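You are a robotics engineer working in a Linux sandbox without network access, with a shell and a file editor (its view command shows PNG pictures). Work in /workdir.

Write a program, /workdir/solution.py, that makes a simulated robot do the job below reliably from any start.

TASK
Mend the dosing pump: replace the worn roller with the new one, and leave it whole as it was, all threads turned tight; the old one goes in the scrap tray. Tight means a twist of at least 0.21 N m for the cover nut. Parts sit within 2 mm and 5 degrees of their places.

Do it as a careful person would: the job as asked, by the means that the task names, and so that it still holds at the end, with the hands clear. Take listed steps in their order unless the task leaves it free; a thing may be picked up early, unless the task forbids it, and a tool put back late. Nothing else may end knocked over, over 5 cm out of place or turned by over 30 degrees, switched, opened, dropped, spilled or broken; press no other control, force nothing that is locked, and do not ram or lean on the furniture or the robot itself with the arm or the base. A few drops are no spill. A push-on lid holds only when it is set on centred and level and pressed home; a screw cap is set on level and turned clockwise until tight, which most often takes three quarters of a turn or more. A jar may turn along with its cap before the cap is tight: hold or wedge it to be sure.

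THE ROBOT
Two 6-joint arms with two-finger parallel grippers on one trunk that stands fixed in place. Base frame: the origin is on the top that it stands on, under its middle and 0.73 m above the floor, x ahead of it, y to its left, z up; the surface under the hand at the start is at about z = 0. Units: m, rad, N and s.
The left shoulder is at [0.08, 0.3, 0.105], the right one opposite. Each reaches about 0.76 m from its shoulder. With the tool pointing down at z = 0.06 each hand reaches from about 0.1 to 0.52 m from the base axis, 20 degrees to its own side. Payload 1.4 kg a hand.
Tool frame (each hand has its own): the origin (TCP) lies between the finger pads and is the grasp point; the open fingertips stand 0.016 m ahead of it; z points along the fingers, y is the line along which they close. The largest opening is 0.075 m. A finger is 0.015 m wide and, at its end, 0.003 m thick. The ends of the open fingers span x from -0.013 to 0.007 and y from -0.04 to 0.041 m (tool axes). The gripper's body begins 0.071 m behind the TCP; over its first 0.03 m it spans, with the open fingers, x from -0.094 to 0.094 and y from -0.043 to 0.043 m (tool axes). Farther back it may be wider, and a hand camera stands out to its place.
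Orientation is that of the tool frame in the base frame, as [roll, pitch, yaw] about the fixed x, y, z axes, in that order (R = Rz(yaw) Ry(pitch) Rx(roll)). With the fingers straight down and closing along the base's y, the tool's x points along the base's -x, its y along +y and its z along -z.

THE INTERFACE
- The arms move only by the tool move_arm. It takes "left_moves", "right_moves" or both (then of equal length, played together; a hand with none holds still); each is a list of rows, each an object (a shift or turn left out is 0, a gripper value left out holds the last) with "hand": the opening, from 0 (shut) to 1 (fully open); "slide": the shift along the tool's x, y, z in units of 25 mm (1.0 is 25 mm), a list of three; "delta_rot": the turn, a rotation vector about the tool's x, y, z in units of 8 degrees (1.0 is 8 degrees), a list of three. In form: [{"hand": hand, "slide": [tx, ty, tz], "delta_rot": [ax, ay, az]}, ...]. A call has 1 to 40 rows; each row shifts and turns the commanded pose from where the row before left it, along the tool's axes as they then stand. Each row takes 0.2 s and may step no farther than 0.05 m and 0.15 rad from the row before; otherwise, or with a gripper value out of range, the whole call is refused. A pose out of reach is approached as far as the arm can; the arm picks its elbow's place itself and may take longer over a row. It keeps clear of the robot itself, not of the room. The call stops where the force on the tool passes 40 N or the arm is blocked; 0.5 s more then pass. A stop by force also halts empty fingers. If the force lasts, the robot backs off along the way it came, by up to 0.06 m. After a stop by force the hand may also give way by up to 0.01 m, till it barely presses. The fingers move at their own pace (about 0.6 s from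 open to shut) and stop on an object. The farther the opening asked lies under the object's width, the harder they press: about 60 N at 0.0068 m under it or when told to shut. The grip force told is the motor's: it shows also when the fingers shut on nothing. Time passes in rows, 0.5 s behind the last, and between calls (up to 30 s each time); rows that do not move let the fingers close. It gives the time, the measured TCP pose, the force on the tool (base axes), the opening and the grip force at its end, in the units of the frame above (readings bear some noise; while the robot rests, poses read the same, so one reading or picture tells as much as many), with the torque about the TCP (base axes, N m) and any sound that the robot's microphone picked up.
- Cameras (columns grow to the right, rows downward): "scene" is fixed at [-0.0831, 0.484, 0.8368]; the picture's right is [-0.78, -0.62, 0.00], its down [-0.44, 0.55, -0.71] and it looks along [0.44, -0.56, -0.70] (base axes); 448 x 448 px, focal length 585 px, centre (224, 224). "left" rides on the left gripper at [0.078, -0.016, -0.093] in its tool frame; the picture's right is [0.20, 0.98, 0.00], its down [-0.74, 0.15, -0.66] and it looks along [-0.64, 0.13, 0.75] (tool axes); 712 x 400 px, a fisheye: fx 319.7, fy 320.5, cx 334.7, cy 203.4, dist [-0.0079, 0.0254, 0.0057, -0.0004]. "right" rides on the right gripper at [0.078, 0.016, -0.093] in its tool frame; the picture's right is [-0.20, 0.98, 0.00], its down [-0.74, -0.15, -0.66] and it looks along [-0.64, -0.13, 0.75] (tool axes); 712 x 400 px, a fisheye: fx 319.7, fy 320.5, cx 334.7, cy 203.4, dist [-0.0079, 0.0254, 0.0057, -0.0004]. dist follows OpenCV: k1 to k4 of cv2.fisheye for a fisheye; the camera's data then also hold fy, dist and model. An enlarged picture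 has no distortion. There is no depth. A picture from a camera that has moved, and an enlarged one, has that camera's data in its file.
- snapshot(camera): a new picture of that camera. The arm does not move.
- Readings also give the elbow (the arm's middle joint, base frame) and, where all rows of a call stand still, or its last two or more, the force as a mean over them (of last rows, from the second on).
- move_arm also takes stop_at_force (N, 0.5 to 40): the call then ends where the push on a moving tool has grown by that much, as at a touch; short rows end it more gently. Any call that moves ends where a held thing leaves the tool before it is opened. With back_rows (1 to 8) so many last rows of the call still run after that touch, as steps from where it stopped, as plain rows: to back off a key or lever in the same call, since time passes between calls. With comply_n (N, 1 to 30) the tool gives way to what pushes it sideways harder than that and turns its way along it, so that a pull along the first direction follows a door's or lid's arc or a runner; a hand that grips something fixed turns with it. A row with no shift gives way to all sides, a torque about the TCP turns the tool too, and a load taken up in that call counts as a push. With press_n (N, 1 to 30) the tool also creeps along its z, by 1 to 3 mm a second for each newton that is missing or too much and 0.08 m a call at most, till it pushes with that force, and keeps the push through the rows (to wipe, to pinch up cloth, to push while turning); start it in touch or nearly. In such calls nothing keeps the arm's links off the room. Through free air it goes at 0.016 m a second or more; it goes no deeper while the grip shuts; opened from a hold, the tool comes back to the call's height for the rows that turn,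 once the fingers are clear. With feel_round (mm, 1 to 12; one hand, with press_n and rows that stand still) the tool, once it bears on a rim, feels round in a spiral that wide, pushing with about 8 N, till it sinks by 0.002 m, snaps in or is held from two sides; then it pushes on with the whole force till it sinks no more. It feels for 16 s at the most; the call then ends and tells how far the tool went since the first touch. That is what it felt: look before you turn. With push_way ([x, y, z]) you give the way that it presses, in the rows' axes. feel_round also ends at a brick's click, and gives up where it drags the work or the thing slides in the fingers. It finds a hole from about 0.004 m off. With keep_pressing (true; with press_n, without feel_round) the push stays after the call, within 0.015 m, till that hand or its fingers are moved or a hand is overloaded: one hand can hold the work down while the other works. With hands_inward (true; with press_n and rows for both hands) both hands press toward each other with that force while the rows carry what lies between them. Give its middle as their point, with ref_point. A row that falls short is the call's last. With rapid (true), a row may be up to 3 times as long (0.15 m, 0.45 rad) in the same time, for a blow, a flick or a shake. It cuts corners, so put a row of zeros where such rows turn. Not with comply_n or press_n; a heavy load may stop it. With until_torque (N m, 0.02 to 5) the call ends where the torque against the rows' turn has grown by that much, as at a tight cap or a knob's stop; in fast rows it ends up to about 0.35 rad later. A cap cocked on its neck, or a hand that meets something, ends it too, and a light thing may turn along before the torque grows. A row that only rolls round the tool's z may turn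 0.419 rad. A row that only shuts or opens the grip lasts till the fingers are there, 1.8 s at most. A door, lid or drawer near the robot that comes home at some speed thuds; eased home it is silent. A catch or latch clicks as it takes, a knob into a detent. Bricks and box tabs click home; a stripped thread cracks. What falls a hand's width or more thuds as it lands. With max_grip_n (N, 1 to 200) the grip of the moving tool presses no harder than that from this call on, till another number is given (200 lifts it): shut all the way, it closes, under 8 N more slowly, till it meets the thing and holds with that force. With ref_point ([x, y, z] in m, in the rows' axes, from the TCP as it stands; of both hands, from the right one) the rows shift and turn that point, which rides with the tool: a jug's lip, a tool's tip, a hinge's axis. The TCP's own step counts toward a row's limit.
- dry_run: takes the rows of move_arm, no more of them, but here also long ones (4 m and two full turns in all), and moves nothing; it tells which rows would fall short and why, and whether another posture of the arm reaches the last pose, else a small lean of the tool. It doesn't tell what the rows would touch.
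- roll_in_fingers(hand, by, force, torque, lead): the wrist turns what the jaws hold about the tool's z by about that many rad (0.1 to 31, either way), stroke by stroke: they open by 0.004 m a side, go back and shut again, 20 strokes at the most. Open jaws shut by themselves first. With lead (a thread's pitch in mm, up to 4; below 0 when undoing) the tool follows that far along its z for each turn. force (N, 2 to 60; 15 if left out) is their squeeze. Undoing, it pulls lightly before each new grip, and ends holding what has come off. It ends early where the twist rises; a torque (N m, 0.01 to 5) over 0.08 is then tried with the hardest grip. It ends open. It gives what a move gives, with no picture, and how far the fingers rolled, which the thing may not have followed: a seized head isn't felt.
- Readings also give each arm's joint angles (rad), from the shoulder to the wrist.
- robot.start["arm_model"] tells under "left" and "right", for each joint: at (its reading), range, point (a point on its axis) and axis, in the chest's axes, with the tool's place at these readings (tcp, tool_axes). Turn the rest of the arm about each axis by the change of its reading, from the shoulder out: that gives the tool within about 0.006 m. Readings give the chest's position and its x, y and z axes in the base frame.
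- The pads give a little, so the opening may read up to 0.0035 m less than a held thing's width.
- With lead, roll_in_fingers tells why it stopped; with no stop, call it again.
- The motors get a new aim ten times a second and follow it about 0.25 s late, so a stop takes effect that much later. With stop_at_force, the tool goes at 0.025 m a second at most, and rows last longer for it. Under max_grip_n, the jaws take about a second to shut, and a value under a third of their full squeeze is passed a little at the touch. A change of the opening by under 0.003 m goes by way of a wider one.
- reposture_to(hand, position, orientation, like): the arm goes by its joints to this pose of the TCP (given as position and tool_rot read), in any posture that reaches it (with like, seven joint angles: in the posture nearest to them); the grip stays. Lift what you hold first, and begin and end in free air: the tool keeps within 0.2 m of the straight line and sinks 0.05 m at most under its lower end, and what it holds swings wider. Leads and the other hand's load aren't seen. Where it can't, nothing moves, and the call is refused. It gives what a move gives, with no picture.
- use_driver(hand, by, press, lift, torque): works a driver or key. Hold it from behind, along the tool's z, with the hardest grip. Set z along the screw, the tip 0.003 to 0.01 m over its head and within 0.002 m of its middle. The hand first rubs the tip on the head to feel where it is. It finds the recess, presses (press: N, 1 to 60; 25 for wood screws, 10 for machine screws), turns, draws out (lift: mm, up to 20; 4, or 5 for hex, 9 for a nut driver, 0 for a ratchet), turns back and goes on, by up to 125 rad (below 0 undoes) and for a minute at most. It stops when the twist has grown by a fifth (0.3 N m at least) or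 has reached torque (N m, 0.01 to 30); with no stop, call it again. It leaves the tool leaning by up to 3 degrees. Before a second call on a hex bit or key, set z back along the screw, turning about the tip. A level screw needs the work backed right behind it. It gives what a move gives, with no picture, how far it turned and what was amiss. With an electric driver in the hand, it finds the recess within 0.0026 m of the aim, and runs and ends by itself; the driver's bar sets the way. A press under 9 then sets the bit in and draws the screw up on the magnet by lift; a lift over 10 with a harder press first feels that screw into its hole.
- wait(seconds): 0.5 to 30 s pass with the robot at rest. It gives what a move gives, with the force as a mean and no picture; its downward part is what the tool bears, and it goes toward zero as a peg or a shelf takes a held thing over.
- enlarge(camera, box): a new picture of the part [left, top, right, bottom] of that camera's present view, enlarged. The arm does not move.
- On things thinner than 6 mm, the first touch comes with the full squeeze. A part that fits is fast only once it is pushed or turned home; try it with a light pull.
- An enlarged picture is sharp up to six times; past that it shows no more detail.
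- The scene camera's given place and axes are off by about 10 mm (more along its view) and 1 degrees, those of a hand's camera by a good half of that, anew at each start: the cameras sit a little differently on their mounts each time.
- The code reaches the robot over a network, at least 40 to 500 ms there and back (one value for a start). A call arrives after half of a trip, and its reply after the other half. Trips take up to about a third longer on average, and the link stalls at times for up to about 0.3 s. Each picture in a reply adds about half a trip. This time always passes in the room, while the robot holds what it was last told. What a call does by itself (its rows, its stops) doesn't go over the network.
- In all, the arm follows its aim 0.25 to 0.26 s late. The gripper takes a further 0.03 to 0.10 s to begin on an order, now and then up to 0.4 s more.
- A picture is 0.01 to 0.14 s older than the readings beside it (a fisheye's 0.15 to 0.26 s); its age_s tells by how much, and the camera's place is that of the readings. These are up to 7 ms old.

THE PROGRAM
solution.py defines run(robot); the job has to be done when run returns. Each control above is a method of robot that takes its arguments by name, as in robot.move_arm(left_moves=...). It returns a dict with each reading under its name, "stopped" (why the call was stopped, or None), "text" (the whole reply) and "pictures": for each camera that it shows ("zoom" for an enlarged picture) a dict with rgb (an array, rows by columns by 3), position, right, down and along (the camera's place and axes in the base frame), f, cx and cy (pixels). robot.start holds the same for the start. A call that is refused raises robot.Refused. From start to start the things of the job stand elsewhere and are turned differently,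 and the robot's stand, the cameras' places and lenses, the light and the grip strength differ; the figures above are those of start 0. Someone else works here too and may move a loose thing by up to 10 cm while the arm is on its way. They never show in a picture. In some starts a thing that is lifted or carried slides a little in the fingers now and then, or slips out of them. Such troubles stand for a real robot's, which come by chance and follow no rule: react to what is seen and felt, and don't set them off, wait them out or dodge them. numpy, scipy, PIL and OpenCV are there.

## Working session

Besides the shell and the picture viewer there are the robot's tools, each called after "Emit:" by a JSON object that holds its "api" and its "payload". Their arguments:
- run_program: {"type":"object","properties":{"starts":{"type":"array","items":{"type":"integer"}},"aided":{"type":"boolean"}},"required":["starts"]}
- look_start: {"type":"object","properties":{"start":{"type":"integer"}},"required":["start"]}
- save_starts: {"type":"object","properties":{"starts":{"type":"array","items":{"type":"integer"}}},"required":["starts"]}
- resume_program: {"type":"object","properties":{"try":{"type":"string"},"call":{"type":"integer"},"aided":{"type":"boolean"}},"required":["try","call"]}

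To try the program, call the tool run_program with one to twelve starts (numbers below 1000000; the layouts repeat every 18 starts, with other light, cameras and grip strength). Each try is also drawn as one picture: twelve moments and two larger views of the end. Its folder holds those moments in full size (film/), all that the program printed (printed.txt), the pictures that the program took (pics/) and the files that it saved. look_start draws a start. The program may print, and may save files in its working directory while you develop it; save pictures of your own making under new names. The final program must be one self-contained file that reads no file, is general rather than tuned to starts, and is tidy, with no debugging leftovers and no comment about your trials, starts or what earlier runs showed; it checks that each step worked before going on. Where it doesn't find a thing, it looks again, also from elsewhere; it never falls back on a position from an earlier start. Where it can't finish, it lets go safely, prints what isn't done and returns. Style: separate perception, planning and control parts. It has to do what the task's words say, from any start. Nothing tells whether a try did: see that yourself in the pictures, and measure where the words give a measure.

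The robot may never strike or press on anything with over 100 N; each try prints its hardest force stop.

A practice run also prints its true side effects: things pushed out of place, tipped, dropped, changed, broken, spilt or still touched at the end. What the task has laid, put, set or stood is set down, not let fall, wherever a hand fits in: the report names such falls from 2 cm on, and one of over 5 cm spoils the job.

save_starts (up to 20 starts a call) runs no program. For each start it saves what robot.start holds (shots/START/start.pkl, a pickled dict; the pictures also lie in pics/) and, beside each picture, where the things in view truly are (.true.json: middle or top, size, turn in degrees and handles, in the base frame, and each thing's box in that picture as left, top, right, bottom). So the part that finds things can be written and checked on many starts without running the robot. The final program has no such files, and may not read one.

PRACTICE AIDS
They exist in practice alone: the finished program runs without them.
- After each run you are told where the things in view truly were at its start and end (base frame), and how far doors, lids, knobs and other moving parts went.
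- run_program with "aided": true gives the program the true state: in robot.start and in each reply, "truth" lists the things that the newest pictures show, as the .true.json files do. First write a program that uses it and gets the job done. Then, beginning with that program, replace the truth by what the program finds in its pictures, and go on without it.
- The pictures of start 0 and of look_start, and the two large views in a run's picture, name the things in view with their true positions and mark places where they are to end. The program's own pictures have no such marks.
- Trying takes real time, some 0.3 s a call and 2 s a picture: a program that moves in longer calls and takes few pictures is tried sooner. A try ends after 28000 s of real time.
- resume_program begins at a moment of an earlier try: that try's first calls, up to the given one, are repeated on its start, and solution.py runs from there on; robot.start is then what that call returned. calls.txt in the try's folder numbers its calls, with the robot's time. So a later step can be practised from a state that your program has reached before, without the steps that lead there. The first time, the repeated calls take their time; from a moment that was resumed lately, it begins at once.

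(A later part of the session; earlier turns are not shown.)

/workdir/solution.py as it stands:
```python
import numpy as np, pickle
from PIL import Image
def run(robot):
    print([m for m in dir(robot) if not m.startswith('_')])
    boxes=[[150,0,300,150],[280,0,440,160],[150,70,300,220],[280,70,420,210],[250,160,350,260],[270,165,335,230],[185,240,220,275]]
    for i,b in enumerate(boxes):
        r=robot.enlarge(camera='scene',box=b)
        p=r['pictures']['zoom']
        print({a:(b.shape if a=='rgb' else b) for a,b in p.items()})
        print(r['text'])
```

Emit:
{"api": "run_program", "payload": {"starts": [9], "aided": true}}

```text
start 9: the program ran to its end; ended at 2 s after 7 calls; force stops 0; side effects: none; picture: runs/002_start9/film.png
truly, at the start (base frame, m): roller middle [0.22, 0.081, 0.012], turned 32.0 degrees; roller middle [0.345, -0.077, 0.061], turned -90.0 degrees; rotor disc middle [0.335, -0.06, 0.082], turned -90.0 degrees; pump cover middle [0.335, -0.06, 0.077], turned -90.0 degrees; cover nut middle [0.335, -0.06, 0.117], turned -90.0 degrees; worn roller middle [0.315, -0.06, 0.061], turned -90.0 degrees; scrap top [0.329, 0.12, 0.004], turned -86.0 degrees; waste cup middle [0.465, 0.27, 0.028], turned -90.0 degrees; assay plate middle [0.355, 0.265, 0.009], turned -90.0 degrees; dye vial middle [0.468, 0.34, 0.031], turned -90.0 degrees; plate cover middle [0.365, 0.352, 0.011], turned -90.0 degrees; swing arm middle [0.405, 0.45, 0.12], turned to 0.0 degrees (shut 0.0, open 90.0); plate gripper middle [0.235, 0.335, 0.062], turned 90.0 degrees; scrap tray middle [0.329, 0.12, 0.014], turned -86.0 degrees; pump leaflet middle [0.515, 0.011, 0.133], turned -90.0 degrees; deck leaflet middle [0.594, 0.582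, 0.133], turned -90.0 degrees
truly, at the end (base frame, m): roller middle [0.22, 0.081, 0.012], turned 32.0 degrees; roller middle [0.345, -0.077, 0.061], turned -90.0 degrees; rotor disc middle [0.335, -0.06, 0.082], turned -90.0 degrees; pump cover middle [0.335, -0.06, 0.077], turned -90.0 degrees; cover nut middle [0.335, -0.06, 0.117], turned -90.0 degrees; worn roller middle [0.315, -0.06, 0.061], turned -90.0 degrees; scrap top [0.329, 0.12, 0.004], turned -86.0 degrees; waste cup middle [0.465, 0.27, 0.028], turned -90.0 degrees; assay plate middle [0.355, 0.265, 0.009], turned -90.0 degrees; dye vial middle [0.468, 0.34, 0.031], turned -90.0 degrees; plate cover middle [0.365, 0.352, 0.011], turned -90.0 degrees; swing arm middle [0.405, 0.45, 0.12], turned to 0.0 degrees (shut 0.0, open 90.0); plate gripper middle [0.235, 0.335, 0.062], turned 90.0 degrees; scrap tray middle [0.329, 0.12, 0.014], turned -86.0 degrees; pump leaflet middle [0.515, 0.011, 0.133], turned -90.0 degrees; deck leaflet middle [0.594, 0.582, 0.133], turned -90.0 degrees
truly, parts that move: swing arm turns from 0 (shut) to 90 (open) degrees: 0 at the start, 0 to 0 on the way, 0 at the end
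['Refused', 'start']
{'position': array([-0.1017, -0.0393,  0.9637]), 'right': array([ 0.2074, -0.9783,  0.    ]), 'down': array([-0.9024, -0.1913, -0.3861]), 'along': array([ 0.3777,  0.0801, -0.9225]), 'f': 1838.1, 'cx': 221.0, 'cy': 669.0, 'age_s': 0.018, 'rgb': (448, 448, 3)}
2.99 times; it has an f, cx and cy of its own
{'position': array([-0.1017, -0.0393,  0.9637]), 'right': array([ 0.2074, -0.9783,  0.    ]), 'down': array([-0.9024, -0.1913, -0.3861]), 'along': array([ 0.3777,  0.0801, -0.9225]), 'f': 1723.2, 'cx': -156.8, 'cy': 627.2, 'age_s': 0.025, 'rgb': (448, 448, 3)}
2.80 times; it has an f, cx and cy of its own
{'position': array([-0.1017, -0.0393,  0.9637]), 'right': array([ 0.2074, -0.9783,  0.    ]), 'down': array([-0.9024, -0.1913, -0.3861]), 'along': array([ 0.3777,  0.0801, -0.9225]), 'f': 1838.1, 'cx': 221.0, 'cy': 459.9, 'age_s': 0.021, 'rgb': (448, 448, 3)}
2.99 times; it has an f, cx and cy of its own
{'position': array([-0.1017, -0.0393,  0.9637]), 'right': array([ 0.2074, -0.9783,  0.    ]), 'down': array([-0.9024, -0.1913, -0.3861]), 'along': array([ 0.3777,  0.0801, -0.9225]), 'f': 1969.4, 'cx': -179.2, 'cy': 492.8, 'age_s': 0.018, 'rgb': (448, 448, 3)}
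3.20 times; it has an f, cx and cy of its own
{'position': array([-0.1017, -0.0393,  0.9637]), 'right': array([ 0.2074, -0.9783,  0.    ]), 'down': array([-0.9024, -0.1913, -0.3861]), 'along': array([ 0.3777,  0.0801, -0.9225]), 'f': 2757.1, 'cx': -116.5, 'cy': 286.7, 'age_s': 0.045, 'rgb': (448, 448, 3)}
4.48 times; it has an f, cx and cy of its own
{'position': array([-0.1017, -0.0393,  0.9637]), 'right': array([ 0.2074, -0.9783,  0.    ]), 'down': array([-0.9024, -0.1913, -0.3861]), 'along': array([ 0.3777,  0.0801, -0.9225]), 'f': 4241.8, 'cx': -317.0, 'cy': 406.6, 'age_s': 0.042, 'rgb': (448, 448, 3)}
6.89 times; it has an f, cx and cy of its own
{'position': array([-0.1017, -0.0393,  0.9637]), 'right': array([ 0.2074, -0.9783,  0.    ]), 'down': array([-0.9024, -0.1913, -0.3861]), 'along': array([ 0.3777,  0.0801, -0.9225]), 'f': 7877.6, 'cx': 499.2, 'cy': -204.8, 'age_s': 0.038, 'rgb': (448, 448, 3)}
12.80 times; it has an f, cx and cy of its own
```

```bash
cd /workdir; ls -R runs/002_start9 | head -60; cat runs/002_start9/calls.txt; python3 -c "
from PIL import Image
import glob,numpy as np
f=sorted(glob.glob('runs/002_start9/pics/*zoom*.png'))
im=[np.array(Image.open(x).convert('RGB')) for x in f]
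im+= [im[0]*0]*(9-len(im))
Image.fromarray(np.vstack([np.hstack(im[i*3:i*3+3]) for i in range(3)])).save('dev/a.png')
"
```

```text
runs/002_start9:
calls.txt
film
film.png
pics
printed.txt
solution.py

runs/002_start9/film:
00_0s.png
01_0s.png
02_0s.png
03_0s.png
04_0s.png
05_0s.png
06_2s.png
07_2s.png
08_2s.png
09_2s.png
10_2s.png
11_2s.png

runs/002_start9/pics:
000_left.json
000_left.png
000_right.json
000_right.png
000_scene.json
000_scene.png
001_zoom.json
001_zoom.png
002_zoom.json
002_zoom.png
003_zoom.json
003_zoom.png
004_zoom.json
004_zoom.png
005_zoom.json
005_zoom.png
006_zoom.json
006_zoom.png
007_zoom.json
007_zoom.png
1 0.1 s enlarge
2 0.5 s enlarge
3 0.8 s enlarge
4 1.1 s enlarge
5 1.5 s enlarge
6 1.8 s enlarge
7 2.2 s enlarge
```

View /workdir/dev/a.png

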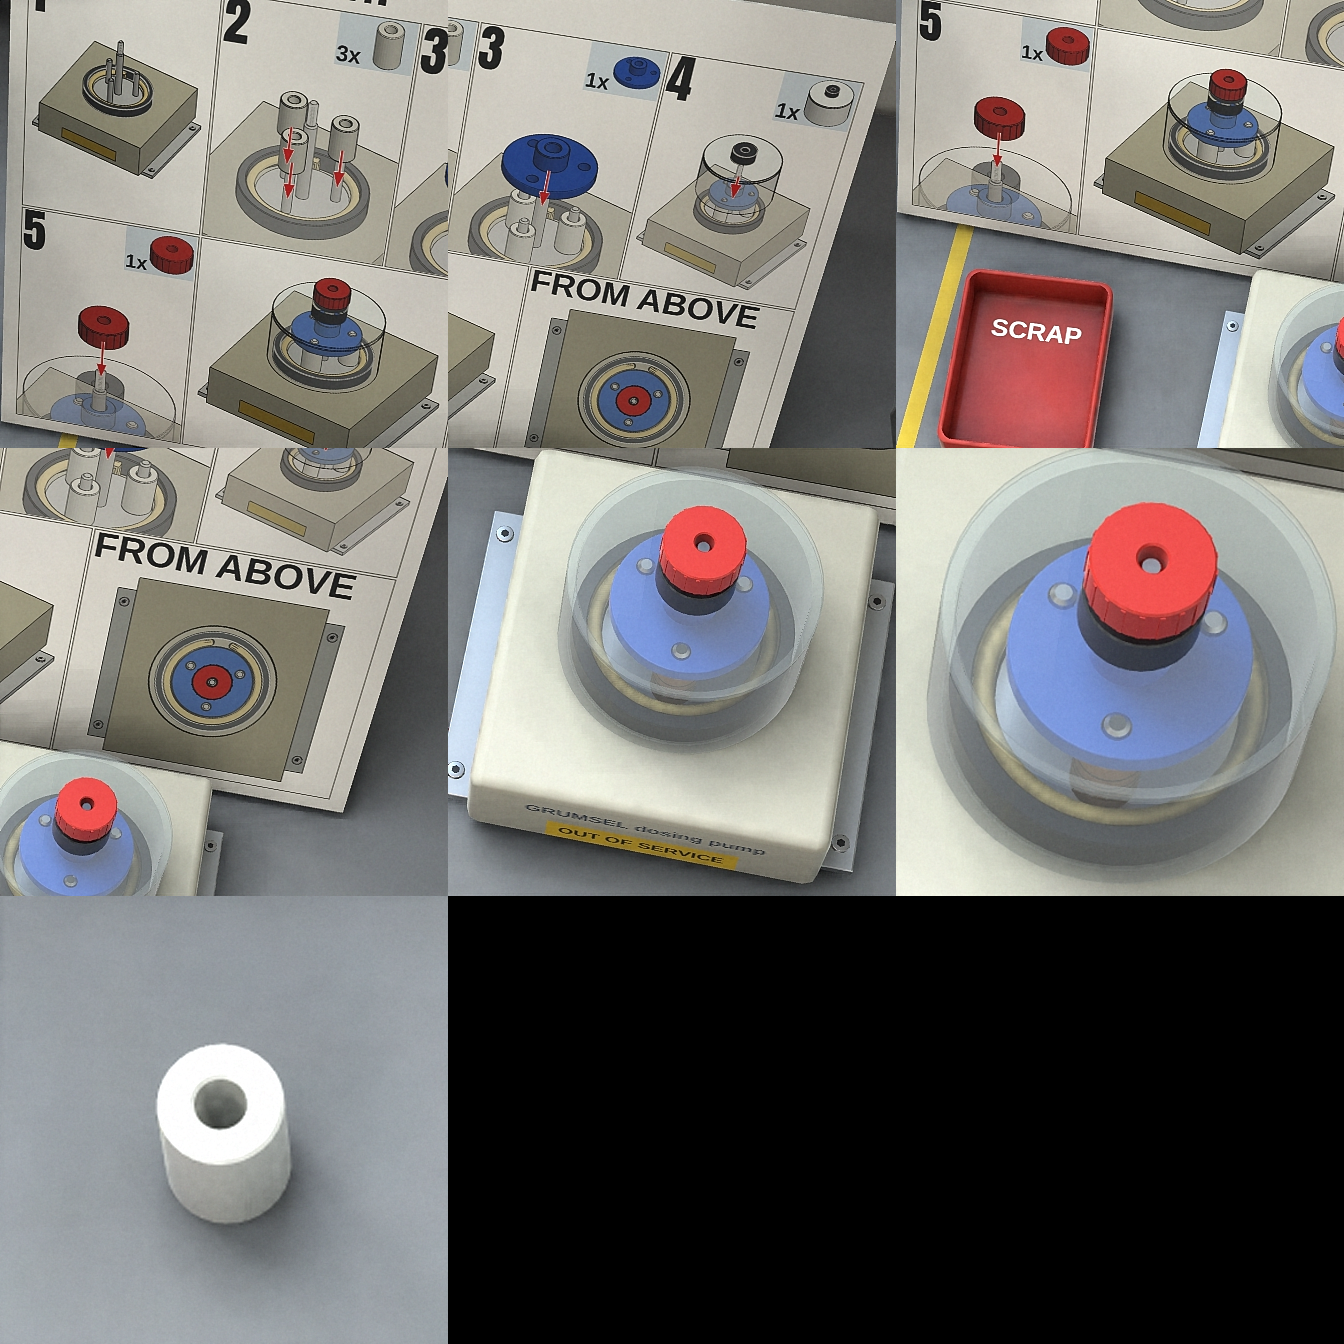

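View /workdir/runs/002_start9/film.png

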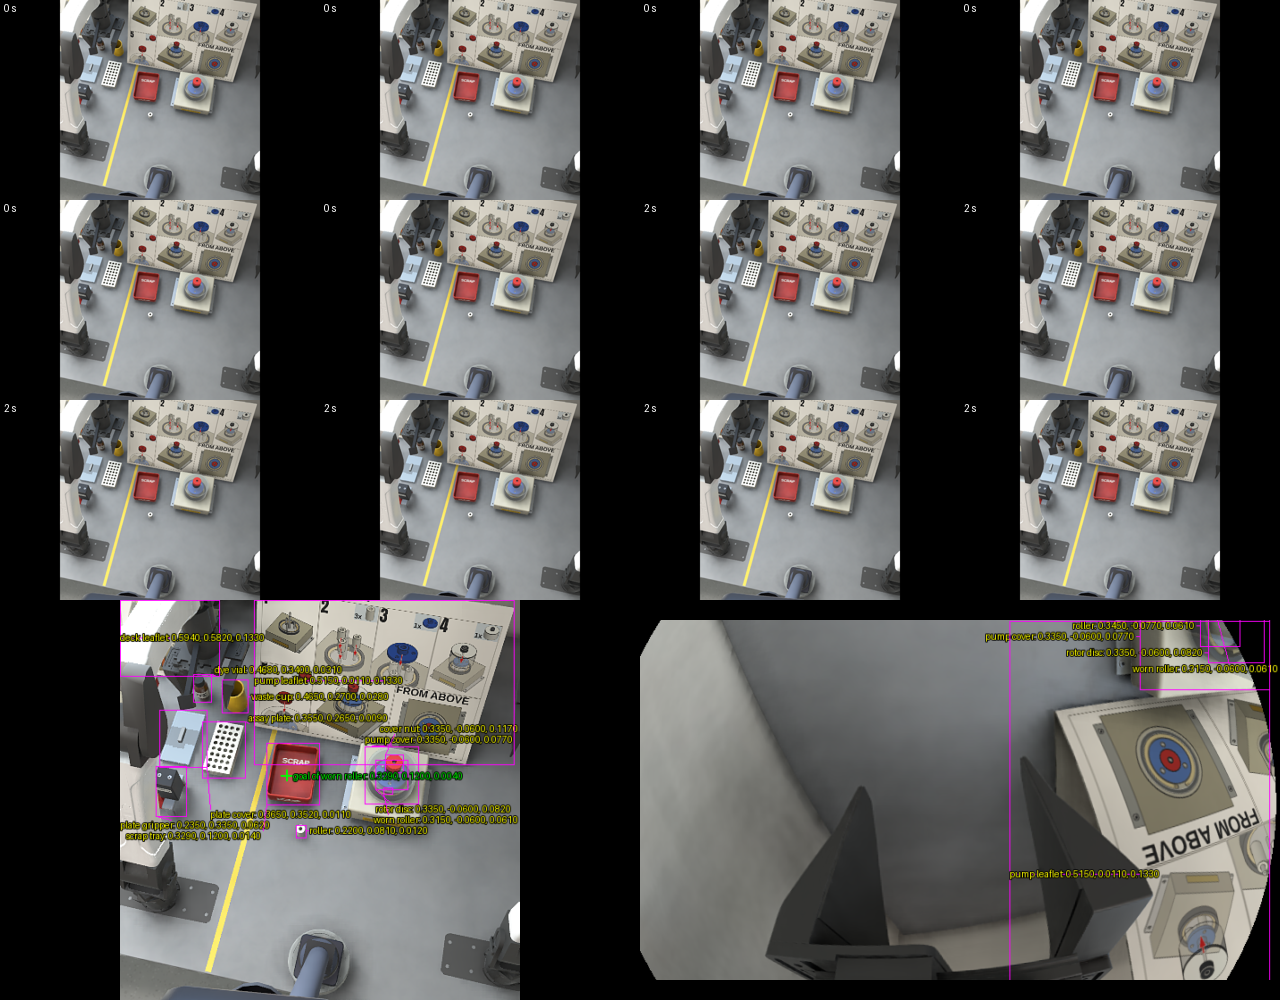

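```bash
cd /workdir; cat > dev/kin.py <<'E'
import pickle,numpy as np
from scipy.spatial.transform import Rotation as Ro
from scipy.optimize import least_squares
class Kin:
    def __init__(s,start,side):
        m=start['arm_model'][side]; s.idx=[0,1,3,4,5,6]
        s.at=np.array(m['at'])[s.idx]; s.rng=np.array(m['range'])[s.idx]
        s.pt=np.array(m['point'])[s.idx]+start['chest position']; s.ax=np.array(m['axis'])[s.idx]; s.ax/=np.linalg.norm(s.ax,axis=1)[:,None]
        s.tcp=np.array(m['tcp'])+start['chest position']; s.R=Ro.from_matrix(np.array(m['tool_axes']).T).as_matrix()
    def fk(s,q):
        R=np.eye(3);t=np.zeros(3)
        for a,p,d in zip(s.ax,s.pt,q-s.at):
            r=Ro.from_rotvec(a*d).as_matrix(); t=t+R@(p-r@p); R=R@r
        return R@s.tcp+t,R@s.R
    def ik(s,p,R,q0=None):
        def f(q):
            a,b=s.fk(q); return np.r_[a-p,0.2*Ro.from_matrix(b@R.T).as_rotvec()]
        r=least_squares(f,s.at if q0 is None else q0,bounds=(s.rng[:,0],s.rng[:,1]))
        return r.x,np.linalg.norm(r.fun)
def pose(yaw,pitch):
    return Ro.from_euler('z',yaw,degrees=True).as_matrix()@Ro.from_euler('y',-pitch,degrees=True).as_matrix()@np.diag([-1.,1,-1])
if __name__=='__main__':
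    d=pickle.load(open('shots/0/start.pkl','rb')); k=Kin(d,'right')
    print(k.fk(k.at), Ro.from_euler('xyz',d['right_tool_rot']).as_matrix())
    for pitch in (0,10,20,30,45):
        print('pitch',pitch, pose(0,pitch)[:,2].round(2))
        for z in (0.3,0.26,0.22,0.2,0.18,0.16,0.14,0.12,0.09,0.06,0.02):
            row=''
            for r in np.arange(0.12,0.62,0.03):
                q,e=k.ik(np.array([0.06+r,-0.3,z]),pose(0,pitch))
                row+=' %4.2f'%q[3] if e<1e-3 else '   . '
            print('%.2f'%z,row)
    print(np.arange(0.12,0.62,0.03))
E
python3 dev/kin.py
```

```text
(array([ 0.3975, -0.294 ,  0.1217]), array([[-9.99718959e-01, -3.36338422e-04, -2.37042075e-02],
       [-6.63485295e-04,  9.99904628e-01,  1.37947022e-02],
       [ 2.36973071e-02,  1.38065527e-02, -9.99623838e-01]])) [[-9.99687341e-01  9.32369227e-04 -2.49870268e-02]
 [ 5.92468361e-04  9.99907244e-01  1.36070461e-02]
 [ 2.49973959e-02  1.35879877e-02 -9.99595166e-01]]
pitch 0 [ 0.  0. -1.]
0.30    .    .    .    .    .    .    .    .    .    .    .    .    .    .    .    .    . 
0.26    .    .    .    .    .    .    .    .    .    .    .    .    .    .    .    .    . 
0.22    .    .    .    .    .    .    .    .    .    .    .    .    .    .    .    .    . 
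0.20    .    .    .    .    .    .    .    .    .    .    .    .    .    .    .    .    . 
0.18    .    .    .  1.54 1.54   .    .    .    .    .    .    .    .    .    .    .    . 
0.16  1.54 1.50 1.47 1.46 1.46 1.47 1.50   .    .    .    .    .    .    .    .    .    . 
0.14  1.46 1.42 1.39 1.38 1.38 1.39 1.42 1.46 1.53   .    .    .    .    .    .    .    . 
0.12  1.39 1.34 1.31 1.30 1.30 1.31 1.34 1.38 1.44 1.53   .    .    .    .    .    .    . 
0.09  1.27 1.22 1.19 1.18 1.18 1.19 1.22 1.26 1.32 1.40 1.53   .    .    .    .    .    . 
0.06  1.14 1.09 1.07 1.05 1.06 1.07 1.10 1.15 1.20 1.28 1.39   .    .    .    .    .    . 
0.02  0.95 0.91 0.89 0.88 0.90 0.92 0.95 1.00 1.06 1.13 1.23 1.38   .    .    .    .    . 
pitch 10 [ 0.17  0.   -0.98]
0.30    .    .    .    .    .    .    .    .    .    .    .    .    .    .    .    .    . 
0.26    .    .    .    .    .    .    .    .    .    .    .    .    .    .    .    .    . 
0.22    .    .    .    .    .    .    .    .    .    .    .    .    .    .    .    .    . 
0.20    .    .  1.50 1.48 1.46 1.46 1.47 1.50   .    .    .    .    .    .    .    .    . 
0.18  1.53 1.47 1.43 1.40 1.38 1.38 1.39 1.41 1.46 1.54   .    .    .    .    .    .    . 
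0.16  1.46 1.40 1.35 1.32 1.30 1.30 1.30 1.33 1.37 1.43 1.54   .    .    .    .    .    . 
0.14  1.39 1.33 1.28 1.24 1.22 1.22 1.22 1.24 1.28 1.34 1.43   .    .    .    .    .    . 
0.12  1.32 1.25 1.20 1.16 1.14 1.14 1.14 1.16 1.20 1.25 1.33 1.47   .    .    .    .    . 
0.09  1.20 1.13 1.08 1.04 1.02 1.02 1.03 1.05 1.08 1.13 1.20 1.31 1.54   .    .    .    . 
0.06  1.08 1.01 0.95 0.92 0.90 0.90 0.91 0.93 0.97 1.02 1.08 1.18 1.33   .    .    .    . 
0.02  0.90 0.82 0.77 0.74 0.73 0.73 0.75 0.78 0.82 0.87 0.94 1.03 1.15 1.47   .    .    . 
pitch 20 [ 0.34  0.   -0.94]
0.30    .    .    .    .    .    .    .    .    .    .    .    .    .    .    .    .    . 
0.26    .    .    .    .  1.54 1.53 1.54   .    .    .    .    .    .    .    .    .    . 
0.22    .  1.50 1.45 1.41 1.38 1.36 1.35 1.36 1.39 1.45   .    .    .    .    .    .    . 
0.20  1.50 1.43 1.38 1.33 1.30 1.28 1.27 1.28 1.30 1.34 1.42   .    .    .    .    .    . 
0.18  1.44 1.37 1.31 1.26 1.22 1.20 1.19 1.19 1.21 1.25 1.31 1.42   .    .    .    .    . 
0.16  1.38 1.30 1.23 1.18 1.15 1.12 1.11 1.11 1.13 1.16 1.21 1.30 1.48   .    .    .    . 
0.14  1.31 1.23 1.16 1.11 1.07 1.04 1.03 1.03 1.05 1.07 1.12 1.20 1.32   .    .    .    . 
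0.12  1.25 1.16 1.09 1.03 0.99 0.96 0.95 0.95 0.97 0.99 1.04 1.11 1.21 1.50   .    .    . 
0.09  1.15 1.05 0.97 0.91 0.87 0.84 0.83 0.83 0.85 0.88 0.92 0.98 1.07 1.21   .    .    . 
0.06  1.04 0.93 0.85 0.78 0.74 0.72 0.71 0.71 0.73 0.76 0.81 0.87 0.95 1.06 1.37   .    . 
0.02  0.88 0.75 0.66 0.60 0.56 0.54 0.54 0.55 0.58 0.61 0.66 0.72 0.80 0.91 1.07   .    . 
pitch 30 [ 0.5   0.   -0.87]
0.30    .    .    .    .  1.53 1.51 1.50 1.51   .    .    .    .    .    .    .    .    . 
0.26    .  1.51 1.45 1.40 1.36 1.33 1.31 1.31 1.32 1.35 1.42   .    .    .    .    .    . 
0.22  1.46 1.38 1.31 1.26 1.21 1.17 1.15 1.13 1.14 1.15 1.19 1.26 1.41   .    .    .    . 
0.20  1.41 1.32 1.25 1.19 1.13 1.09 1.07 1.05 1.05 1.07 1.10 1.15 1.25   .    .    .    . 
0.18  1.35 1.26 1.18 1.12 1.06 1.02 0.99 0.97 0.97 0.98 1.01 1.06 1.13 1.28   .    .    . 
0.16  1.30 1.20 1.12 1.04 0.99 0.94 0.91 0.89 0.89 0.90 0.93 0.97 1.03 1.14   .    .    . 
0.14  1.24 1.14 1.05 0.97 0.91 0.87 0.83 0.82 0.81 0.82 0.84 0.88 0.94 1.03 1.22   .    . 
0.12  1.19 1.08 0.98 0.90 0.83 0.79 0.75 0.74 0.73 0.74 0.76 0.80 0.86 0.94 1.07   .    . 
0.09  1.10 0.98 0.87 0.78 0.71 0.66 0.63 0.61 0.61 0.62 0.65 0.69 0.74 0.81 0.92 1.17   . 
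0.06  1.02 0.87 0.75 0.66 0.58 0.53 0.50 0.49 0.49 0.51 0.53 0.57 0.63 0.70 0.80 0.95   . 
0.02  0.89 0.71 0.57 0.46 0.39 0.34 0.32 0.32 0.33 0.35 0.38 0.43 0.49 0.56 0.65 0.78   . 
pitch 45 [ 0.71  0.   -0.71]
0.30  1.50 1.42 1.35 1.28 1.22 1.18 1.14 1.11 1.10 1.10 1.12 1.16 1.27   .    .    .    . 
0.26  1.40 1.31 1.22 1.15 1.08 1.03 0.98 0.95 0.93 0.92 0.92 0.95 0.99 1.08   .    .    . 
0.22  1.30 1.20 1.11 1.02 0.95 0.89 0.83 0.79 0.77 0.75 0.75 0.77 0.80 0.85 0.94   .    . 
0.20  1.26 1.15 1.05 0.96 0.88 0.81 0.76 0.72 0.69 0.67 0.67 0.69 0.71 0.76 0.83 0.97   . 
0.18  1.22 1.10 1.00 0.90 0.82 0.74 0.69 0.64 0.61 0.60 0.59 0.60 0.63 0.67 0.74 0.84   . 
0.16  1.18 1.06 0.94 0.84 0.75 0.67 0.61 0.56 0.53 0.52 0.51 0.52 0.55 0.59 0.65 0.74 0.91
0.14  1.15 1.01 0.89 0.77 0.68 0.59 0.53 0.48 0.45 0.44 0.43 0.45 0.47 0.51 0.57 0.65 0.78
0.12  1.11 0.97 0.83 0.71 0.60 0.52 0.45 0.40 0.37 0.36 0.35 0.37 0.39 0.43 0.49 0.57 0.68
0.09  1.07 0.90 0.74 0.60 0.48 0.39 0.32 0.27 0.24 0.23 0.23 0.25 0.28 0.32 0.38 0.45 0.55
0.06  1.03 0.84 0.65 0.48 0.35 0.25 0.18 0.13 0.11 0.10 0.11 0.13 0.17 0.21 0.27 0.34 0.44
0.02    .  0.75 0.50 0.29 0.13 0.03 -0.04 -0.07 -0.08 -0.08 -0.06 -0.02 0.02 0.07 0.13 0.21 0.30
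[0.12 0.15 0.18 0.21 0.24 0.27 0.3  0.33 0.36 0.39 0.42 0.45 0.48 0.51
 0.54 0.57 0.6 ]
```

```bash
cd /workdir; cat > dev/lib0.py <<'E'
import numpy as np, pickle, time
from scipy.spatial.transform import Rotation as Ro
np.set_printoptions(precision=4,suppress=True,linewidth=200)
def pose(yaw,pitch,spin=0):
    return Ro.from_euler('z',yaw,degrees=True).as_matrix()@Ro.from_euler('y',-pitch,degrees=True).as_matrix()@np.diag([-1.,1,-1])@Ro.from_euler('z',spin,degrees=True).as_matrix()
class Arm:
    def __init__(s,robot,side):
        s.r=robot;s.side=side;s.take(robot.start);s.cp=s.p.copy();s.cR=s.R.copy();s.hand=1.0;s.log=[]
    def take(s,r):
        s.last=r;s.p=np.array(r[s.side+'_position']);s.R=Ro.from_euler('xyz',r[s.side+'_tool_rot']).as_matrix()
    def rows(s,p,R,step=0.02,rstep=0.1,n=None):
        rv=Ro.from_matrix(s.cR.T@R).as_rotvec()
        if n is None: n=int(max(1,np.ceil(np.linalg.norm(p-s.cp)/step),np.ceil(np.linalg.norm(rv)/rstep)))
        out=[];d=(p-s.cp)/n
        for i in range(n):
            out.append({'hand':s.hand,'slide':list(s.cR.T@d/0.025),'delta_rot':list(rv/n/np.radians(8))})
            s.cR=s.cR@Ro.from_rotvec(rv/n).as_matrix()
        s.cp=np.array(p,float);return out
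    def go(s,p,R=None,tag='',step=0.02,n=None,extra=0,**kw):
        rows=s.rows(np.array(p,float),s.cR.copy() if R is None else R,step=step,n=n)+[{'hand':s.hand}]*extra
        t=time.time();r=s.r.move_arm(**{s.side+'_moves':rows},**kw);s.take(r);s.show(tag,time.time()-t);return r
    def show(s,tag,dt=0):
        r=s.last
        print(tag,'t',r['t'],'rt %.1f'%dt,'cmd',s.cp,'err mm',((s.p-s.cp)*1e3).round(1),'deg',np.degrees(Ro.from_matrix(s.R@s.cR.T).as_rotvec()).round(1),'F',r[s.side+'_wrist_force'],'T',r[s.side+'_wrist_torque'],'gap',r[s.side+'_finger_gap'],r[s.side+'_grasp_force'],r['stopped'] or '',list(r.get('pictures',{})))
def find(r,name):
    return [t for t in r['truth'] if t['name']==name]
E
cat dev/lib0.py > solution.py; cat >> solution.py <<'E'
def run(robot):
    import os; print(os.getcwd(), os.path.exists('/workdir/dev/lib0.py'))
    a=Arm(robot,'right')
    print(type(robot.start['truth']), str(robot.start['truth'])[:300])
    c=np.array([0.335,-0.06,0])
    yaw=np.degrees(np.arctan2(c[1]+0.3,c[0]-0.06))
    r=a.go(a.cp,tag='zero');print(r['text']);print(r.keys())
    a.go(a.cp,tag='zero');a.go(a.cp,tag='zero')
    a.go(a.cp+[-0.03,0,0.06],pose(0,20),tag='up')
    a.go(c+[0,0,0.19],pose(yaw,20),tag='over')
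    a.go(a.cp,tag='zero');a.go(a.cp,tag='zero')
    for d in ([1,0,0],[0,1,0],[0,0,1]):
        for k in (1,1,1,1,-1,-1,-1,-1,-1,-1,1,1):
            a.go(a.cp+np.array(d)*k*0.002,tag=f'{d}{k}')
    a.go(c+[0,0,0.155],pose(yaw,10),tag='low')
    t=time.time();r=robot.snapshot(camera='right');print(time.time()-t,r['text'],r.keys())
    t=time.time();r=robot.enlarge(camera='right',box=[250,100,450,300]);print(time.time()-t,{k:v for k,v in r['pictures']['zoom'].items() if k!='rgb'},r['pictures']['zoom']['rgb'].shape,r['text'])
    t=time.time();r=robot.enlarge(camera='right',box=[200,0,500,400]);print(time.time()-t,{k:v for k,v in r['pictures']['zoom'].items() if k!='rgb'},r['pictures']['zoom']['rgb'].shape,r['text'])
    r=robot.enlarge(camera='scene',box=[200,80,448,328])
    print(robot.dry_run(right_moves=[{'slide':[0,0,-8]}]))
E
```

```text
(no output)
```

Emit:
{"api": "run_program", "payload": {"starts": [9], "aided": true}}

```text
start 9: the program ran to its end; ended at 46 s after 49 calls; force stops 0; side effects: none; picture: runs/003_start9/film.png
truly, at the start (base frame, m): roller middle [0.22, 0.081, 0.012], turned 32.0 degrees; roller middle [0.345, -0.077, 0.061], turned -90.0 degrees; rotor disc middle [0.335, -0.06, 0.082], turned -90.0 degrees; pump cover middle [0.335, -0.06, 0.077], turned -90.0 degrees; cover nut middle [0.335, -0.06, 0.117], turned -90.0 degrees; worn roller middle [0.315, -0.06, 0.061], turned -90.0 degrees; scrap top [0.329, 0.12, 0.004], turned -86.0 degrees; waste cup middle [0.465, 0.27, 0.028], turned -90.0 degrees; assay plate middle [0.355, 0.265, 0.009], turned -90.0 degrees; dye vial middle [0.468, 0.34, 0.031], turned -90.0 degrees; plate cover middle [0.365, 0.352, 0.011], turned -90.0 degrees; swing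 arm middle [0.405, 0.45, 0.12], turned to 0.0 degrees (shut 0.0, open 90.0); plate gripper middle [0.235, 0.335, 0.062], turned 90.0 degrees; scrap tray middle [0.329, 0.12, 0.014], turned -86.0 degrees; pump leaflet middle [0.515, 0.011, 0.133], turned -90.0 degrees; deck leaflet middle [0.594, 0.582, 0.133], turned -90.0 degrees
truly, at the end (base frame, m): roller middle [0.22, 0.081, 0.012], turned 32.0 degrees; rotor disc middle [0.335, -0.06, 0.082], turned -90.0 degrees; pump cover middle [0.335, -0.06, 0.077], turned -90.0 degrees; cover nut middle [0.335, -0.06, 0.117], turned -90.0 degrees; worn roller middle [0.315, -0.06, 0.061], turned -90.0 degrees; scrap top [0.329, 0.12, 0.004], turned -86.0 degrees; waste cup middle [0.465, 0.27, 0.028], turned -90.0 degrees; assay plate middle [0.355, 0.265, 0.009], turned -90.0 degrees; dye vial middle [0.468, 0.34, 0.031], turned -90.0 degrees; plate cover middle [0.365, 0.352, 0.011], turned -90.0 degrees; swing arm middle [0.405, 0.45, 0.12], turned to 0.0 degrees (shut 0.0, open 90.0); plate gripper middle [0.235, 0.335, 0.062], turned 90.0 degrees; pump leaflet middle [0.515, 0.011, 0.133], turned -90.0 degrees; scrap tray middle [0.329, 0.12, 0.014], turned -86.0 degrees; deck leaflet middle [0.594, 0.582, 0.133], turned -90.0 degrees
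truly, parts that move: swing arm turns from 0 (shut) to 90 (open) degrees: 0 at the start, 0 to 0 on the way, 0 at the end
ast pose from here; it does with the tool turned by [0.349, -0.401, 0.0] rad about the base axes)', 'right hand would fall short': 'row 1 (row 1: joint 4 at its end (1 is at the shoulder); short by 0.158 m and 0.0 rad; no clear posture reaches the last pose from here; it does with the tool turned by [0.349, -0.401, 0.0] rad about the base axes)', 'truth': [{'name': 'roller', 'centre': [0.22, 0.081, 0.012], 'size': [0.016, 0.016, 0.024], 'yaw': 32.0, 'tilt': 0, 'foot_top_z': [0.0, 0.024]}, {'name': 'rotor disc', 'centre': [0.335, -0.06, 0.082], 'size': [0.055, 0.056, 0.018], 'yaw': -90.0, 'tilt': 0, 'foot_top_z': [0.073, 0.091]}, {'name': 'pump cover', 'centre': [0.335, -0.06, 0.077], 'size': [0.089, 0.089, 0.064], 'yaw': -90.0, 'tilt': 0, 'foot_top_z': [0.045, 0.109]}, {'name': 'cover nut', 'centre': [0.335, -0.06, 0.117], 'size': [0.028, 0.028, 0.016], 'yaw': -90.0, 'tilt': 0, 'foot_top_z': [0.109, 0.125]}, {'name': 'worn roller', 'centre': [0.315, -0.06, 0.061], 'size': [0.016, 0.016, 0.024], 'yaw': -90.0, 'tilt': 0, 'foot_top_z': [0.049, 0.073]}, {'name': 'scrap', 'top': [0.329, 0.12, 0.004], 'size': [0.079, 0.104], 'yaw': -86.0}, {'name': 'waste cup', 'centre': [0.465, 0.27, 0.028], 'size': [0.044, 0.044, 0.055], 'yaw': -90.0, 'tilt': 0, 'foot_top_z': [0.0, 0.055]}, {'name': 'assay plate', 'centre': [0.355, 0.265, 0.009], 'size': [0.054, 0.108, 0.018], 'yaw': -90.0, 'tilt': 0, 'foot_top_z': [0.0, 0.018]}, {'name': 'dye vial', 'centre': [0.468, 0.34, 0.031], 'size': [0.028, 0.028, 0.062], 'yaw': -90.0, 'tilt': 0, 'foot_top_z': [0.0, 0.062]}, {'name': 'plate cover', 'centre': [0.365, 0.352, 0.011], 'size': [0.059, 0.113, 0.022], 'yaw': -90.0, 'tilt':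 0, 'foot_top_z': [0.0, 0.022]}, {'name': 'swing arm', 'centre': [0.405, 0.45, 0.12], 'handles': [[0.405, 0.433, 0.118]], 'moves': 'turns', 'axis': [0.0, 0.0, -1.0], 'pivot': [0.405, 0.475, 0.13], 'now': 0.0, 'shut_open': [0.0, 90.0]}, {'name': 'plate gripper', 'centre': [0.235, 0.335, 0.062], 'size': [0.064, 0.07, 0.104], 'yaw': 90.0, 'tilt': 3, 'foot_top_z': [0.008, 0.115]}, {'name': 'pump leaflet', 'centre': [0.515, 0.011, 0.133], 'size': [0.42, 0.193, 0.265], 'yaw': -90.0, 'tilt': 0, 'foot_top_z': [0.0, 0.265]}, {'name': 'scrap tray', 'centre': [0.329, 0.12, 0.014], 'size': [0.085, 0.11, 0.028], 'yaw': -86.0, 'tilt': 0, 'foot_top_z': [0.0, 0.028]}, {'name': 'deck leaflet', 'centre': [0.594, 0.582, 0.133], 'size': [0.42, 0.193, 0.265], 'yaw': -90.0, 'tilt': 0, 'foot_top_z': [0.0, 0.265]}], 'pictures': {}}
```

```bash
cd /workdir; cut -c1-420 runs/003_start9/printed.txt; ls runs/003_start9/pics | head -30; ls runs/003_start9/pics | wc -l
```

```text
/workdir/runs/003_start9 True
<class 'list'> [{'name': 'roller', 'centre': [0.22, 0.081, 0.012], 'size': [0.016, 0.016, 0.024], 'yaw': 32.0, 'tilt': 0, 'foot_top_z': [0.0, 0.024]}, {'name': 'roller', 'centre': [0.345, -0.077, 0.061], 'size': [0.016, 0.016, 0.024], 'yaw': -90.0, 'tilt': 0, 'foot_top_z': [0.049, 0.073]}, {'name': 'rotor disc', '
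zero t 0.9 rt 0.4 cmd [ 0.3987 -0.2951  0.1199] err mm [ 0.1  0.3 -0.1] deg [-0.   0.   0.1] F [-0.6, 0.1, 0.6] T [-0.01, -0.02, -0.02] gap 0.0749 0.0  []
t: 0.9
left_position: [0.4003, 0.2952, 0.1144]
left_tool_rot: [-3.131, 0.002, -3.138]
left_wrist_force: [0.3, 0.8, 0.8]
left_mean force: [-0.08, 0.14, 0.37]
left_wrist_torque: [0.0, 0.01, 0.0]
left_finger_gap: 0.0749
left_grasp_force: 0.1
left_joint angles: [0.009, 0.438, 0.0, 1.332, 1.372, 1.56, 0.012]
left_elbow: [0.1922, 0.299, 0.3441]
right_position: [0.3988, -0.2948, 0.1198]
right_tool_rot: [3.131, -0.019, 3.14]
right_wrist_force: [-0.6, 0.1, 0.6]
right_mean force: [0.01, 0.31, -0.42]
right_wrist_torque: [-0.01, -0.02, -0.02]
right_finger_gap: 0.0749
right_grasp_force: 0.0
right_joint angles: [0.009, 0.452, 0.0, 1.292, 1.417, 1.56, 0.01]
right_elbow: [0.195, -0.2991, 0.3419]
right joints allow a turn about the tool's z of: [2.094, -2.094]
chest position: [-0.0001, 0.0, 0.105]
chest axes: [[1.0, 0.0, 0.0], [0.0, 1.0, 0.0], [0.0, 0.0, 1.0]]
dict_keys(['stopped', 'text', 't', 'left_position', 'left_tool_rot', 'left_wrist_force', 'left_mean force', 'left_wrist_torque', 'left_finger_gap', 'left_grasp_force', 'left_joint angles', 'left_elbow', 'right_position', 'right_tool_rot', 'right_wrist_force', 'right_mean force', 'right_wrist_torque', 'right_finger_gap', 'right_grasp_force', 'right_joint angles', 'right_elbow', "right joints allow a turn about the too
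zero t 1.8 rt 0.4 cmd [ 0.3987 -0.2951  0.1199] err mm [ 0.1  0.3 -0.1] deg [-0.   0.   0.1] F [0.1, -0.5, -0.1] T [0.03, 0.01, 0.01] gap 0.0749 0.1  []
zero t 2.7 rt 0.4 cmd [ 0.3987 -0.2951  0.1199] err mm [ 0.1  0.3 -0.1] deg [-0.   0.   0.1] F [0.1, -0.3, -0.3] T [0.01, 0.01, 0.02] gap 0.0749 0.1  []
up t 4.3 rt 0.7 cmd [ 0.3687 -0.2951  0.1799] err mm [ 0.8  0.3 -1.1] deg [0.1 0.9 0.1] F [3.0, -0.6, 0.8] T [0.06, 0.09, 0.04] gap 0.0749 0.1  []
over t 7.4 rt 1.4 cmd [ 0.335 -0.06   0.19 ] err mm [ 0.4 -1.7  0.5] deg [ 0.4 -0.5 -0.7] F [-2.2, -1.4, -1.9] T [-0.04, 0.01, -0.1] gap 0.0749 0.0  []
zero t 8.4 rt 0.6 cmd [ 0.335 -0.06   0.19 ] err mm [-0.1 -1.2  0.7] deg [ 0.4 -0.4 -0.5] F [-3.4, -2.6, -2.9] T [0.06, -0.03, -0.04] gap 0.0749 0.0  []
zero t 9.3 rt 0.4 cmd [ 0.335 -0.06   0.19 ] err mm [ 0.  -1.1  0.6] deg [ 0.4 -0.4 -0.5] F [-2.3, -2.5, -3.0] T [0.04, -0.07, -0.04] gap 0.0749 0.1  []
[1, 0, 0]1 t 10.3 rt 0.5 cmd [ 0.337 -0.06   0.19 ] err mm [-0.3 -0.6  0.2] deg [ 0.4 -0.4 -0.5] F [-4.4, -2.8, -3.5] T [0.02, -0.07, -0.07] gap 0.0749 0.1  []
[1, 0, 0]1 t 11.2 rt 0.6 cmd [ 0.339 -0.06   0.19 ] err mm [-0.5 -0.4 -0.2] deg [ 0.3 -0.5 -0.3] F [-4.2, -2.6, -3.2] T [0.05, -0.04, -0.08] gap 0.0749 0.0  []
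[1, 0, 0]1 t 12.2 rt 0.5 cmd [ 0.341 -0.06   0.19 ] err mm [-1.2  0.3  0.8] deg [ 0.3 -0.6 -0.3] F [-4.1, -2.7, -3.9] T [-0.02, -0.08, -0.07] gap 0.0749 0.1  []
[1, 0, 0]1 t 13.1 rt 0.4 cmd [ 0.343 -0.06   0.19 ] err mm [-0.6 -0.4  0.9] deg [ 0.3 -0.6 -0.3] F [-4.4, -2.3, -4.5] T [0.01, -0.08, -0.09] gap 0.0749 0.1  []
[1, 0, 0]-1 t 14.1 rt 0.6 cmd [ 0.341 -0.06   0.19 ] err mm [1.  0.  1.1] deg [ 0.3 -0.6 -0.3] F [0.1, -0.2, -0.3] T [0.02, -0.05, -0.04] gap 0.0749 0.0  []
[1, 0, 0]-1 t 15.0 rt 0.4 cmd [ 0.339 -0.06   0.19 ] err mm [2.5 0.6 0.9] deg [ 0.4 -0.7 -0.2] F [0.0, -0.3, -0.7] T [-0.01, -0.05, -0.01] gap 0.0749 0.1  []
[1, 0, 0]-1 t 16.2 rt 0.5 cmd [ 0.337 -0.06   0.19 ] err mm [4.1 1.  0.9] deg [ 0.4 -0.7 -0.1] F [1.2, 0.5, 0.8] T [0.0, -0.05, 0.02] gap 0.0749 0.1  []
[1, 0, 0]-1 t 17.1 rt 0.5 cmd [ 0.335 -0.06   0.19 ] err mm [ 4.9  0.9 -0.7] deg [ 0.2 -0.5  0. ] F [4.0, 2.0, 2.5] T [0.0, -0.06, 0.02] gap 0.0749 0.0  []
[1, 0, 0]-1 t 18.1 rt 0.6 cmd [ 0.333 -0.06   0.19 ] err mm [ 4.4  0.7 -2.9] deg [-0.2 -0.   0.2] F [2.2, 1.2, 1.1] T [0.01, -0.02, -0.01] gap 0.0749 0.0  []
[1, 0, 0]-1 t 19.0 rt 0.5 cmd [ 0.331 -0.06   0.19 ] err mm [ 4.1  1.4 -2.4] deg [-0.1 -0.1  0.3] F [3.9, 3.2, 3.0] T [0.01, -0.03, 0.01] gap 0.0749 0.0  []
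[1, 0, 0]1 t 20.0 rt 0.7 cmd [ 0.333 -0.06   0.19 ] err mm [ 2.4  1.1 -2.5] deg [-0.2 -0.   0.2] F [1.9, 0.4, 0.9] T [-0.01, -0.04, 0.04] gap 0.0749 0.1  []
[1, 0, 0]1 t 20.9 rt 0.4 cmd [ 0.335 -0.06   0.19 ] err mm [ 1.6  0.2 -2.5] deg [-0.1  0.   0.1] F [-1.4, -2.0, -2.6] T [0.02, -0.06, -0.06] gap 0.0749 0.0  []
[0, 1, 0]1 t 21.9 rt 0.4 cmd [ 0.335 -0.058  0.19 ] err mm [ 0.7 -0.8 -2.7] deg [-0.2 -0.   0.2] F [-1.2, -1.6, -2.9] T [0.03, -0.05, 0.05] gap 0.0749 0.1  []
[0, 1, 0]1 t 22.8 rt 0.5 cmd [ 0.335 -0.056  0.19 ] err mm [ 1.3 -1.6 -0.4] deg [ 0.1 -0.3  0.3] F [-1.9, -3.1, -2.4] T [0.06, -0.09, 0.03] gap 0.0749 0.1  []
[0, 1, 0]1 t 23.8 rt 0.4 cmd [ 0.335 -0.054  0.19 ] err mm [ 0.8 -2.   0.7] deg [ 0.3 -0.4  0.4] F [-4.7, -4.2, -5.0] T [0.03, -0.07, 0.05] gap 0.0749 0.1  []
[0, 1, 0]1 t 24.7 rt 0.5 cmd [ 0.335 -0.052  0.19 ] err mm [-0.1 -2.   0.4] deg [ 0.3 -0.4  0.4] F [-4.0, -4.9, -3.2] T [-0.01, 0.02, 0.09] gap 0.0749 0.0  []
[0, 1, 0]-1 t 25.7 rt 0.6 cmd [ 0.335 -0.054  0.19 ] err mm [ 0.3 -0.5  0.6] deg [ 0.4 -0.4  0.3] F [-2.9, -1.7, -2.0] T [0.0, -0.03, -0.01] gap 0.0749 0.1  []
[0, 1, 0]-1 t 26.6 rt 0.5 cmd [ 0.335 -0.056  0.19 ] err mm [0.7 0.9 1.1] deg [ 0.4 -0.5  0.2] F [1.9, 2.7, 0.7] T [0.03, 0.01, 0.0] gap 0.0749 0.1  []
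[0, 1, 0]-1 t 27.6 rt 0.5 cmd [ 0.335 -0.058  0.19 ] err mm [0.6 2.9 1.2] deg [ 0.4 -0.5  0.2] F [3.6, 3.0, 4.1] T [0.04, 0.01, 0.03] gap 0.0749 0.0  []
[0, 1, 0]-1 t 28.5 rt 0.4 cmd [ 0.335 -0.06   0.19 ] err mm [1. 3. 0.] deg [ 0.2 -0.3 -0. ] F [3.3, 6.1, 3.1] T [0.05, -0.05, -0.04] gap 0.0749 0.1  []
[0, 1, 0]-1 t 29.5 rt 0.4 cmd [ 0.335 -0.062  0.19 ] err mm [ 1.8  3.4 -1. ] deg [ 0.1 -0.1 -0.2] F [2.3, 2.1, 3.1] T [-0.03, 0.01, -0.02] gap 0.0749 0.2  []
[0, 1, 0]-1 t 30.4 rt 0.4 cmd [ 0.335 -0.064  0.19 ] err mm [ 1.5  3.1 -2.6] deg [-0.2  0.1 -0.2] F [3.3, 5.6, 2.2] T [-0.02, -0.07, -0.08] gap 0.0749 0.0  []
[0, 1, 0]1 t 31.3 rt 0.6 cmd [ 0.335 -0.062  0.19 ] err mm [ 1.6  1.2 -2.7] deg [-0.2  0.1 -0.2] F [1.4, 1.9, 0.9] T [0.02, -0.06, -0.02] gap 0.0749 0.1  []
[0, 1, 0]1 t 32.3 rt 0.5 cmd [ 0.335 -0.06   0.19 ] err mm [ 1.4 -0.4 -2.8] deg [-0.3  0.2 -0.1] F [-1.7, -1.3, -2.4] T [0.01, 0.0, -0.03] gap 0.0749 0.0  []
[0, 0, 1]1 t 33.2 rt 0.4 cmd [ 0.335 -0.06   0.192] err mm [ 0.5 -0.7 -4.5] deg [-0.3  0.2 -0. ] F [0.5, 0.6, -0.5] T [0.03, -0.04, -0.01] gap 0.0749 0.2  []
[0, 0, 1]1 t 34.1 rt 0.6 cmd [ 0.335 -0.06   0.194] err mm [ 0.4 -0.2 -3.6] deg [-0.1  0.  -0. ] F [-0.1, -1.5, -1.5] T [0.04, -0.06, -0.03] gap 0.0749 0.1  []
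[0, 0, 1]1 t 35.1 rt 0.5 cmd [ 0.335 -0.06   0.196] err mm [ 0.6 -0.7 -3.7] deg [-0.1  0.  -0.1] F [-2.8, -2.5, -5.0] T [0.03, -0.07, -0.03] gap 0.0749 0.0  []
[0, 0, 1]1 t 36.1 rt 0.4 cmd [ 0.335 -0.06   0.198] err mm [ 0.2 -0.5 -2. ] deg [ 0.  -0.2 -0. ] F [-2.1, -2.3, -3.0] T [0.02, -0.09, 0.0] gap 0.0749 0.1  []
[0, 0, 1]-1 t 37.0 rt 0.8 cmd [ 0.335 -0.06   0.196] err mm [ 0.7 -0.9 -0.1] deg [ 0.  -0.2 -0.1] F [-2.1, -2.0, -2.8] T [-0.05, -0.03, -0.1] gap 0.0749 0.1  []
[0, 0, 1]-1 t 38.0 rt 0.5 cmd [ 0.335 -0.06   0.194] err mm [ 0.6 -0.7  1.9] deg [ 0.  -0.2 -0.1] F [1.2, 1.4, 3.8] T [-0.07, 0.0, 0.01] gap 0.0749 0.0  []
[0, 0, 1]-1 t 38.9 rt 0.5 cmd [ 0.335 -0.06   0.192] err mm [-0.1 -0.9  0.3] deg [-0.2  0.1 -0. ] F [1.4, 2.4, 2.0] T [-0.07, 0.0, 0.0] gap 0.0749 0.2  []
[0, 0, 1]-1 t 39.8 rt 0.4 cmd [ 0.335 -0.06   0.19 ] err mm [ 0.1 -1.5 -0.2] deg [-0.3  0.2 -0. ] F [2.9, 1.7, 3.2] T [-0.05, 0.08, -0.05] gap 0.0749 0.0  []
[0, 0, 1]-1 t 40.8 rt 0.5 cmd [ 0.335 -0.06   0.188] err mm [-0.2 -1.1 -1.4] deg [-0.4  0.4 -0. ] F [2.5, 2.7, 3.4] T [-0.04, 0.05, -0.04] gap 0.0749 0.1  []
[0, 0, 1]-1 t 41.7 rt 0.4 cmd [ 0.335 -0.06   0.186] err mm [ 0.  -1.  -1.4] deg [-0.5  0.5 -0. ] F [2.0, 2.9, 2.9] T [-0.09, 0.04, -0.01] gap 0.0749 0.1  []
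[0, 0, 1]1 t 42.7 rt 0.6 cmd [ 0.335 -0.06   0.188] err mm [-0.1 -1.  -3.5] deg [-0.5  0.5 -0. ] F [1.1, 1.7, 1.4] T [-0.03, 0.0, -0.06] gap 0.0749 0.1  []
[0, 0, 1]1 t 43.6 rt 0.4 cmd [ 0.335 -0.06   0.19 ] err mm [ 0.  -1.  -5.4] deg [-0.5  0.5 -0. ] F [0.5, -0.4, -1.4] T [-0.03, -0.02, -0.02] gap 0.0749 0.1  []
low t 44.7 rt 0.5 cmd [ 0.335 -0.06   0.155] err mm [-0.4  0.   1.3] deg [ 0.4 -0.5  0.1] F [-1.1, -0.8, -0.7] T [0.06, 0.01, 0.05] gap 0.0749 0.1  []
1.402575969696045 taken dict_keys(['stopped', 'text', 'taken', 'truth', 'pictures'])
1.23323392868042 {'position': array([ 0.2531, -0.1094,  0.2336]), 'right': array([-0.4952,  0.8679,  0.0404]), 'down': array([0.5564, 0.2811, 0.7819]), 'along': array([ 0.6673,  0.4096, -0.622 ]), 'f': 1052.6, 'cx': 297.8, 'cy': 369.1, 'age_s': 0.227} (712, 712, 3) 3.29 times; it has an f, cx and cy of its own
1.286451816558838 {'position': array([ 0.2531, -0.1094,  0.2336]), 'right': array([-0.4952,  0.8679,  0.0403]), 'down': array([0.5564, 0.2811, 0.782 ]), 'along': array([ 0.6673,  0.4096, -0.622 ]), 'f': 444.8, 'cx': 324.0, 'cy': 364.0, 'age_s': 0.234} (712, 712, 3) 1.39 times; it has an f, cx and cy of its own
{'stopped': None, 'text': 'right hand would fall short: row 1 (row 1: joint 4 at its end (1 is at the shoulder); short by 0.158 m and 0.0 rad; no clear posture reaches the last pose from here; it does with the tool turned by [0.349, -0.401, 0.0] rad about the base axes)', 'right hand would fall short': 'row 1 (row 1: joint 4 at its end (1 is at the shoulder); short by 0.158 m and 0.0 rad; no clear posture reaches the
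000_left.json
000_left.png
000_right.json
000_right.png
000_scene.json
000_scene.png
052_right.json
052_right.png
053_zoom.json
053_zoom.png
054_zoom.json
054_zoom.png
055_zoom.json
055_zoom.png
14
```

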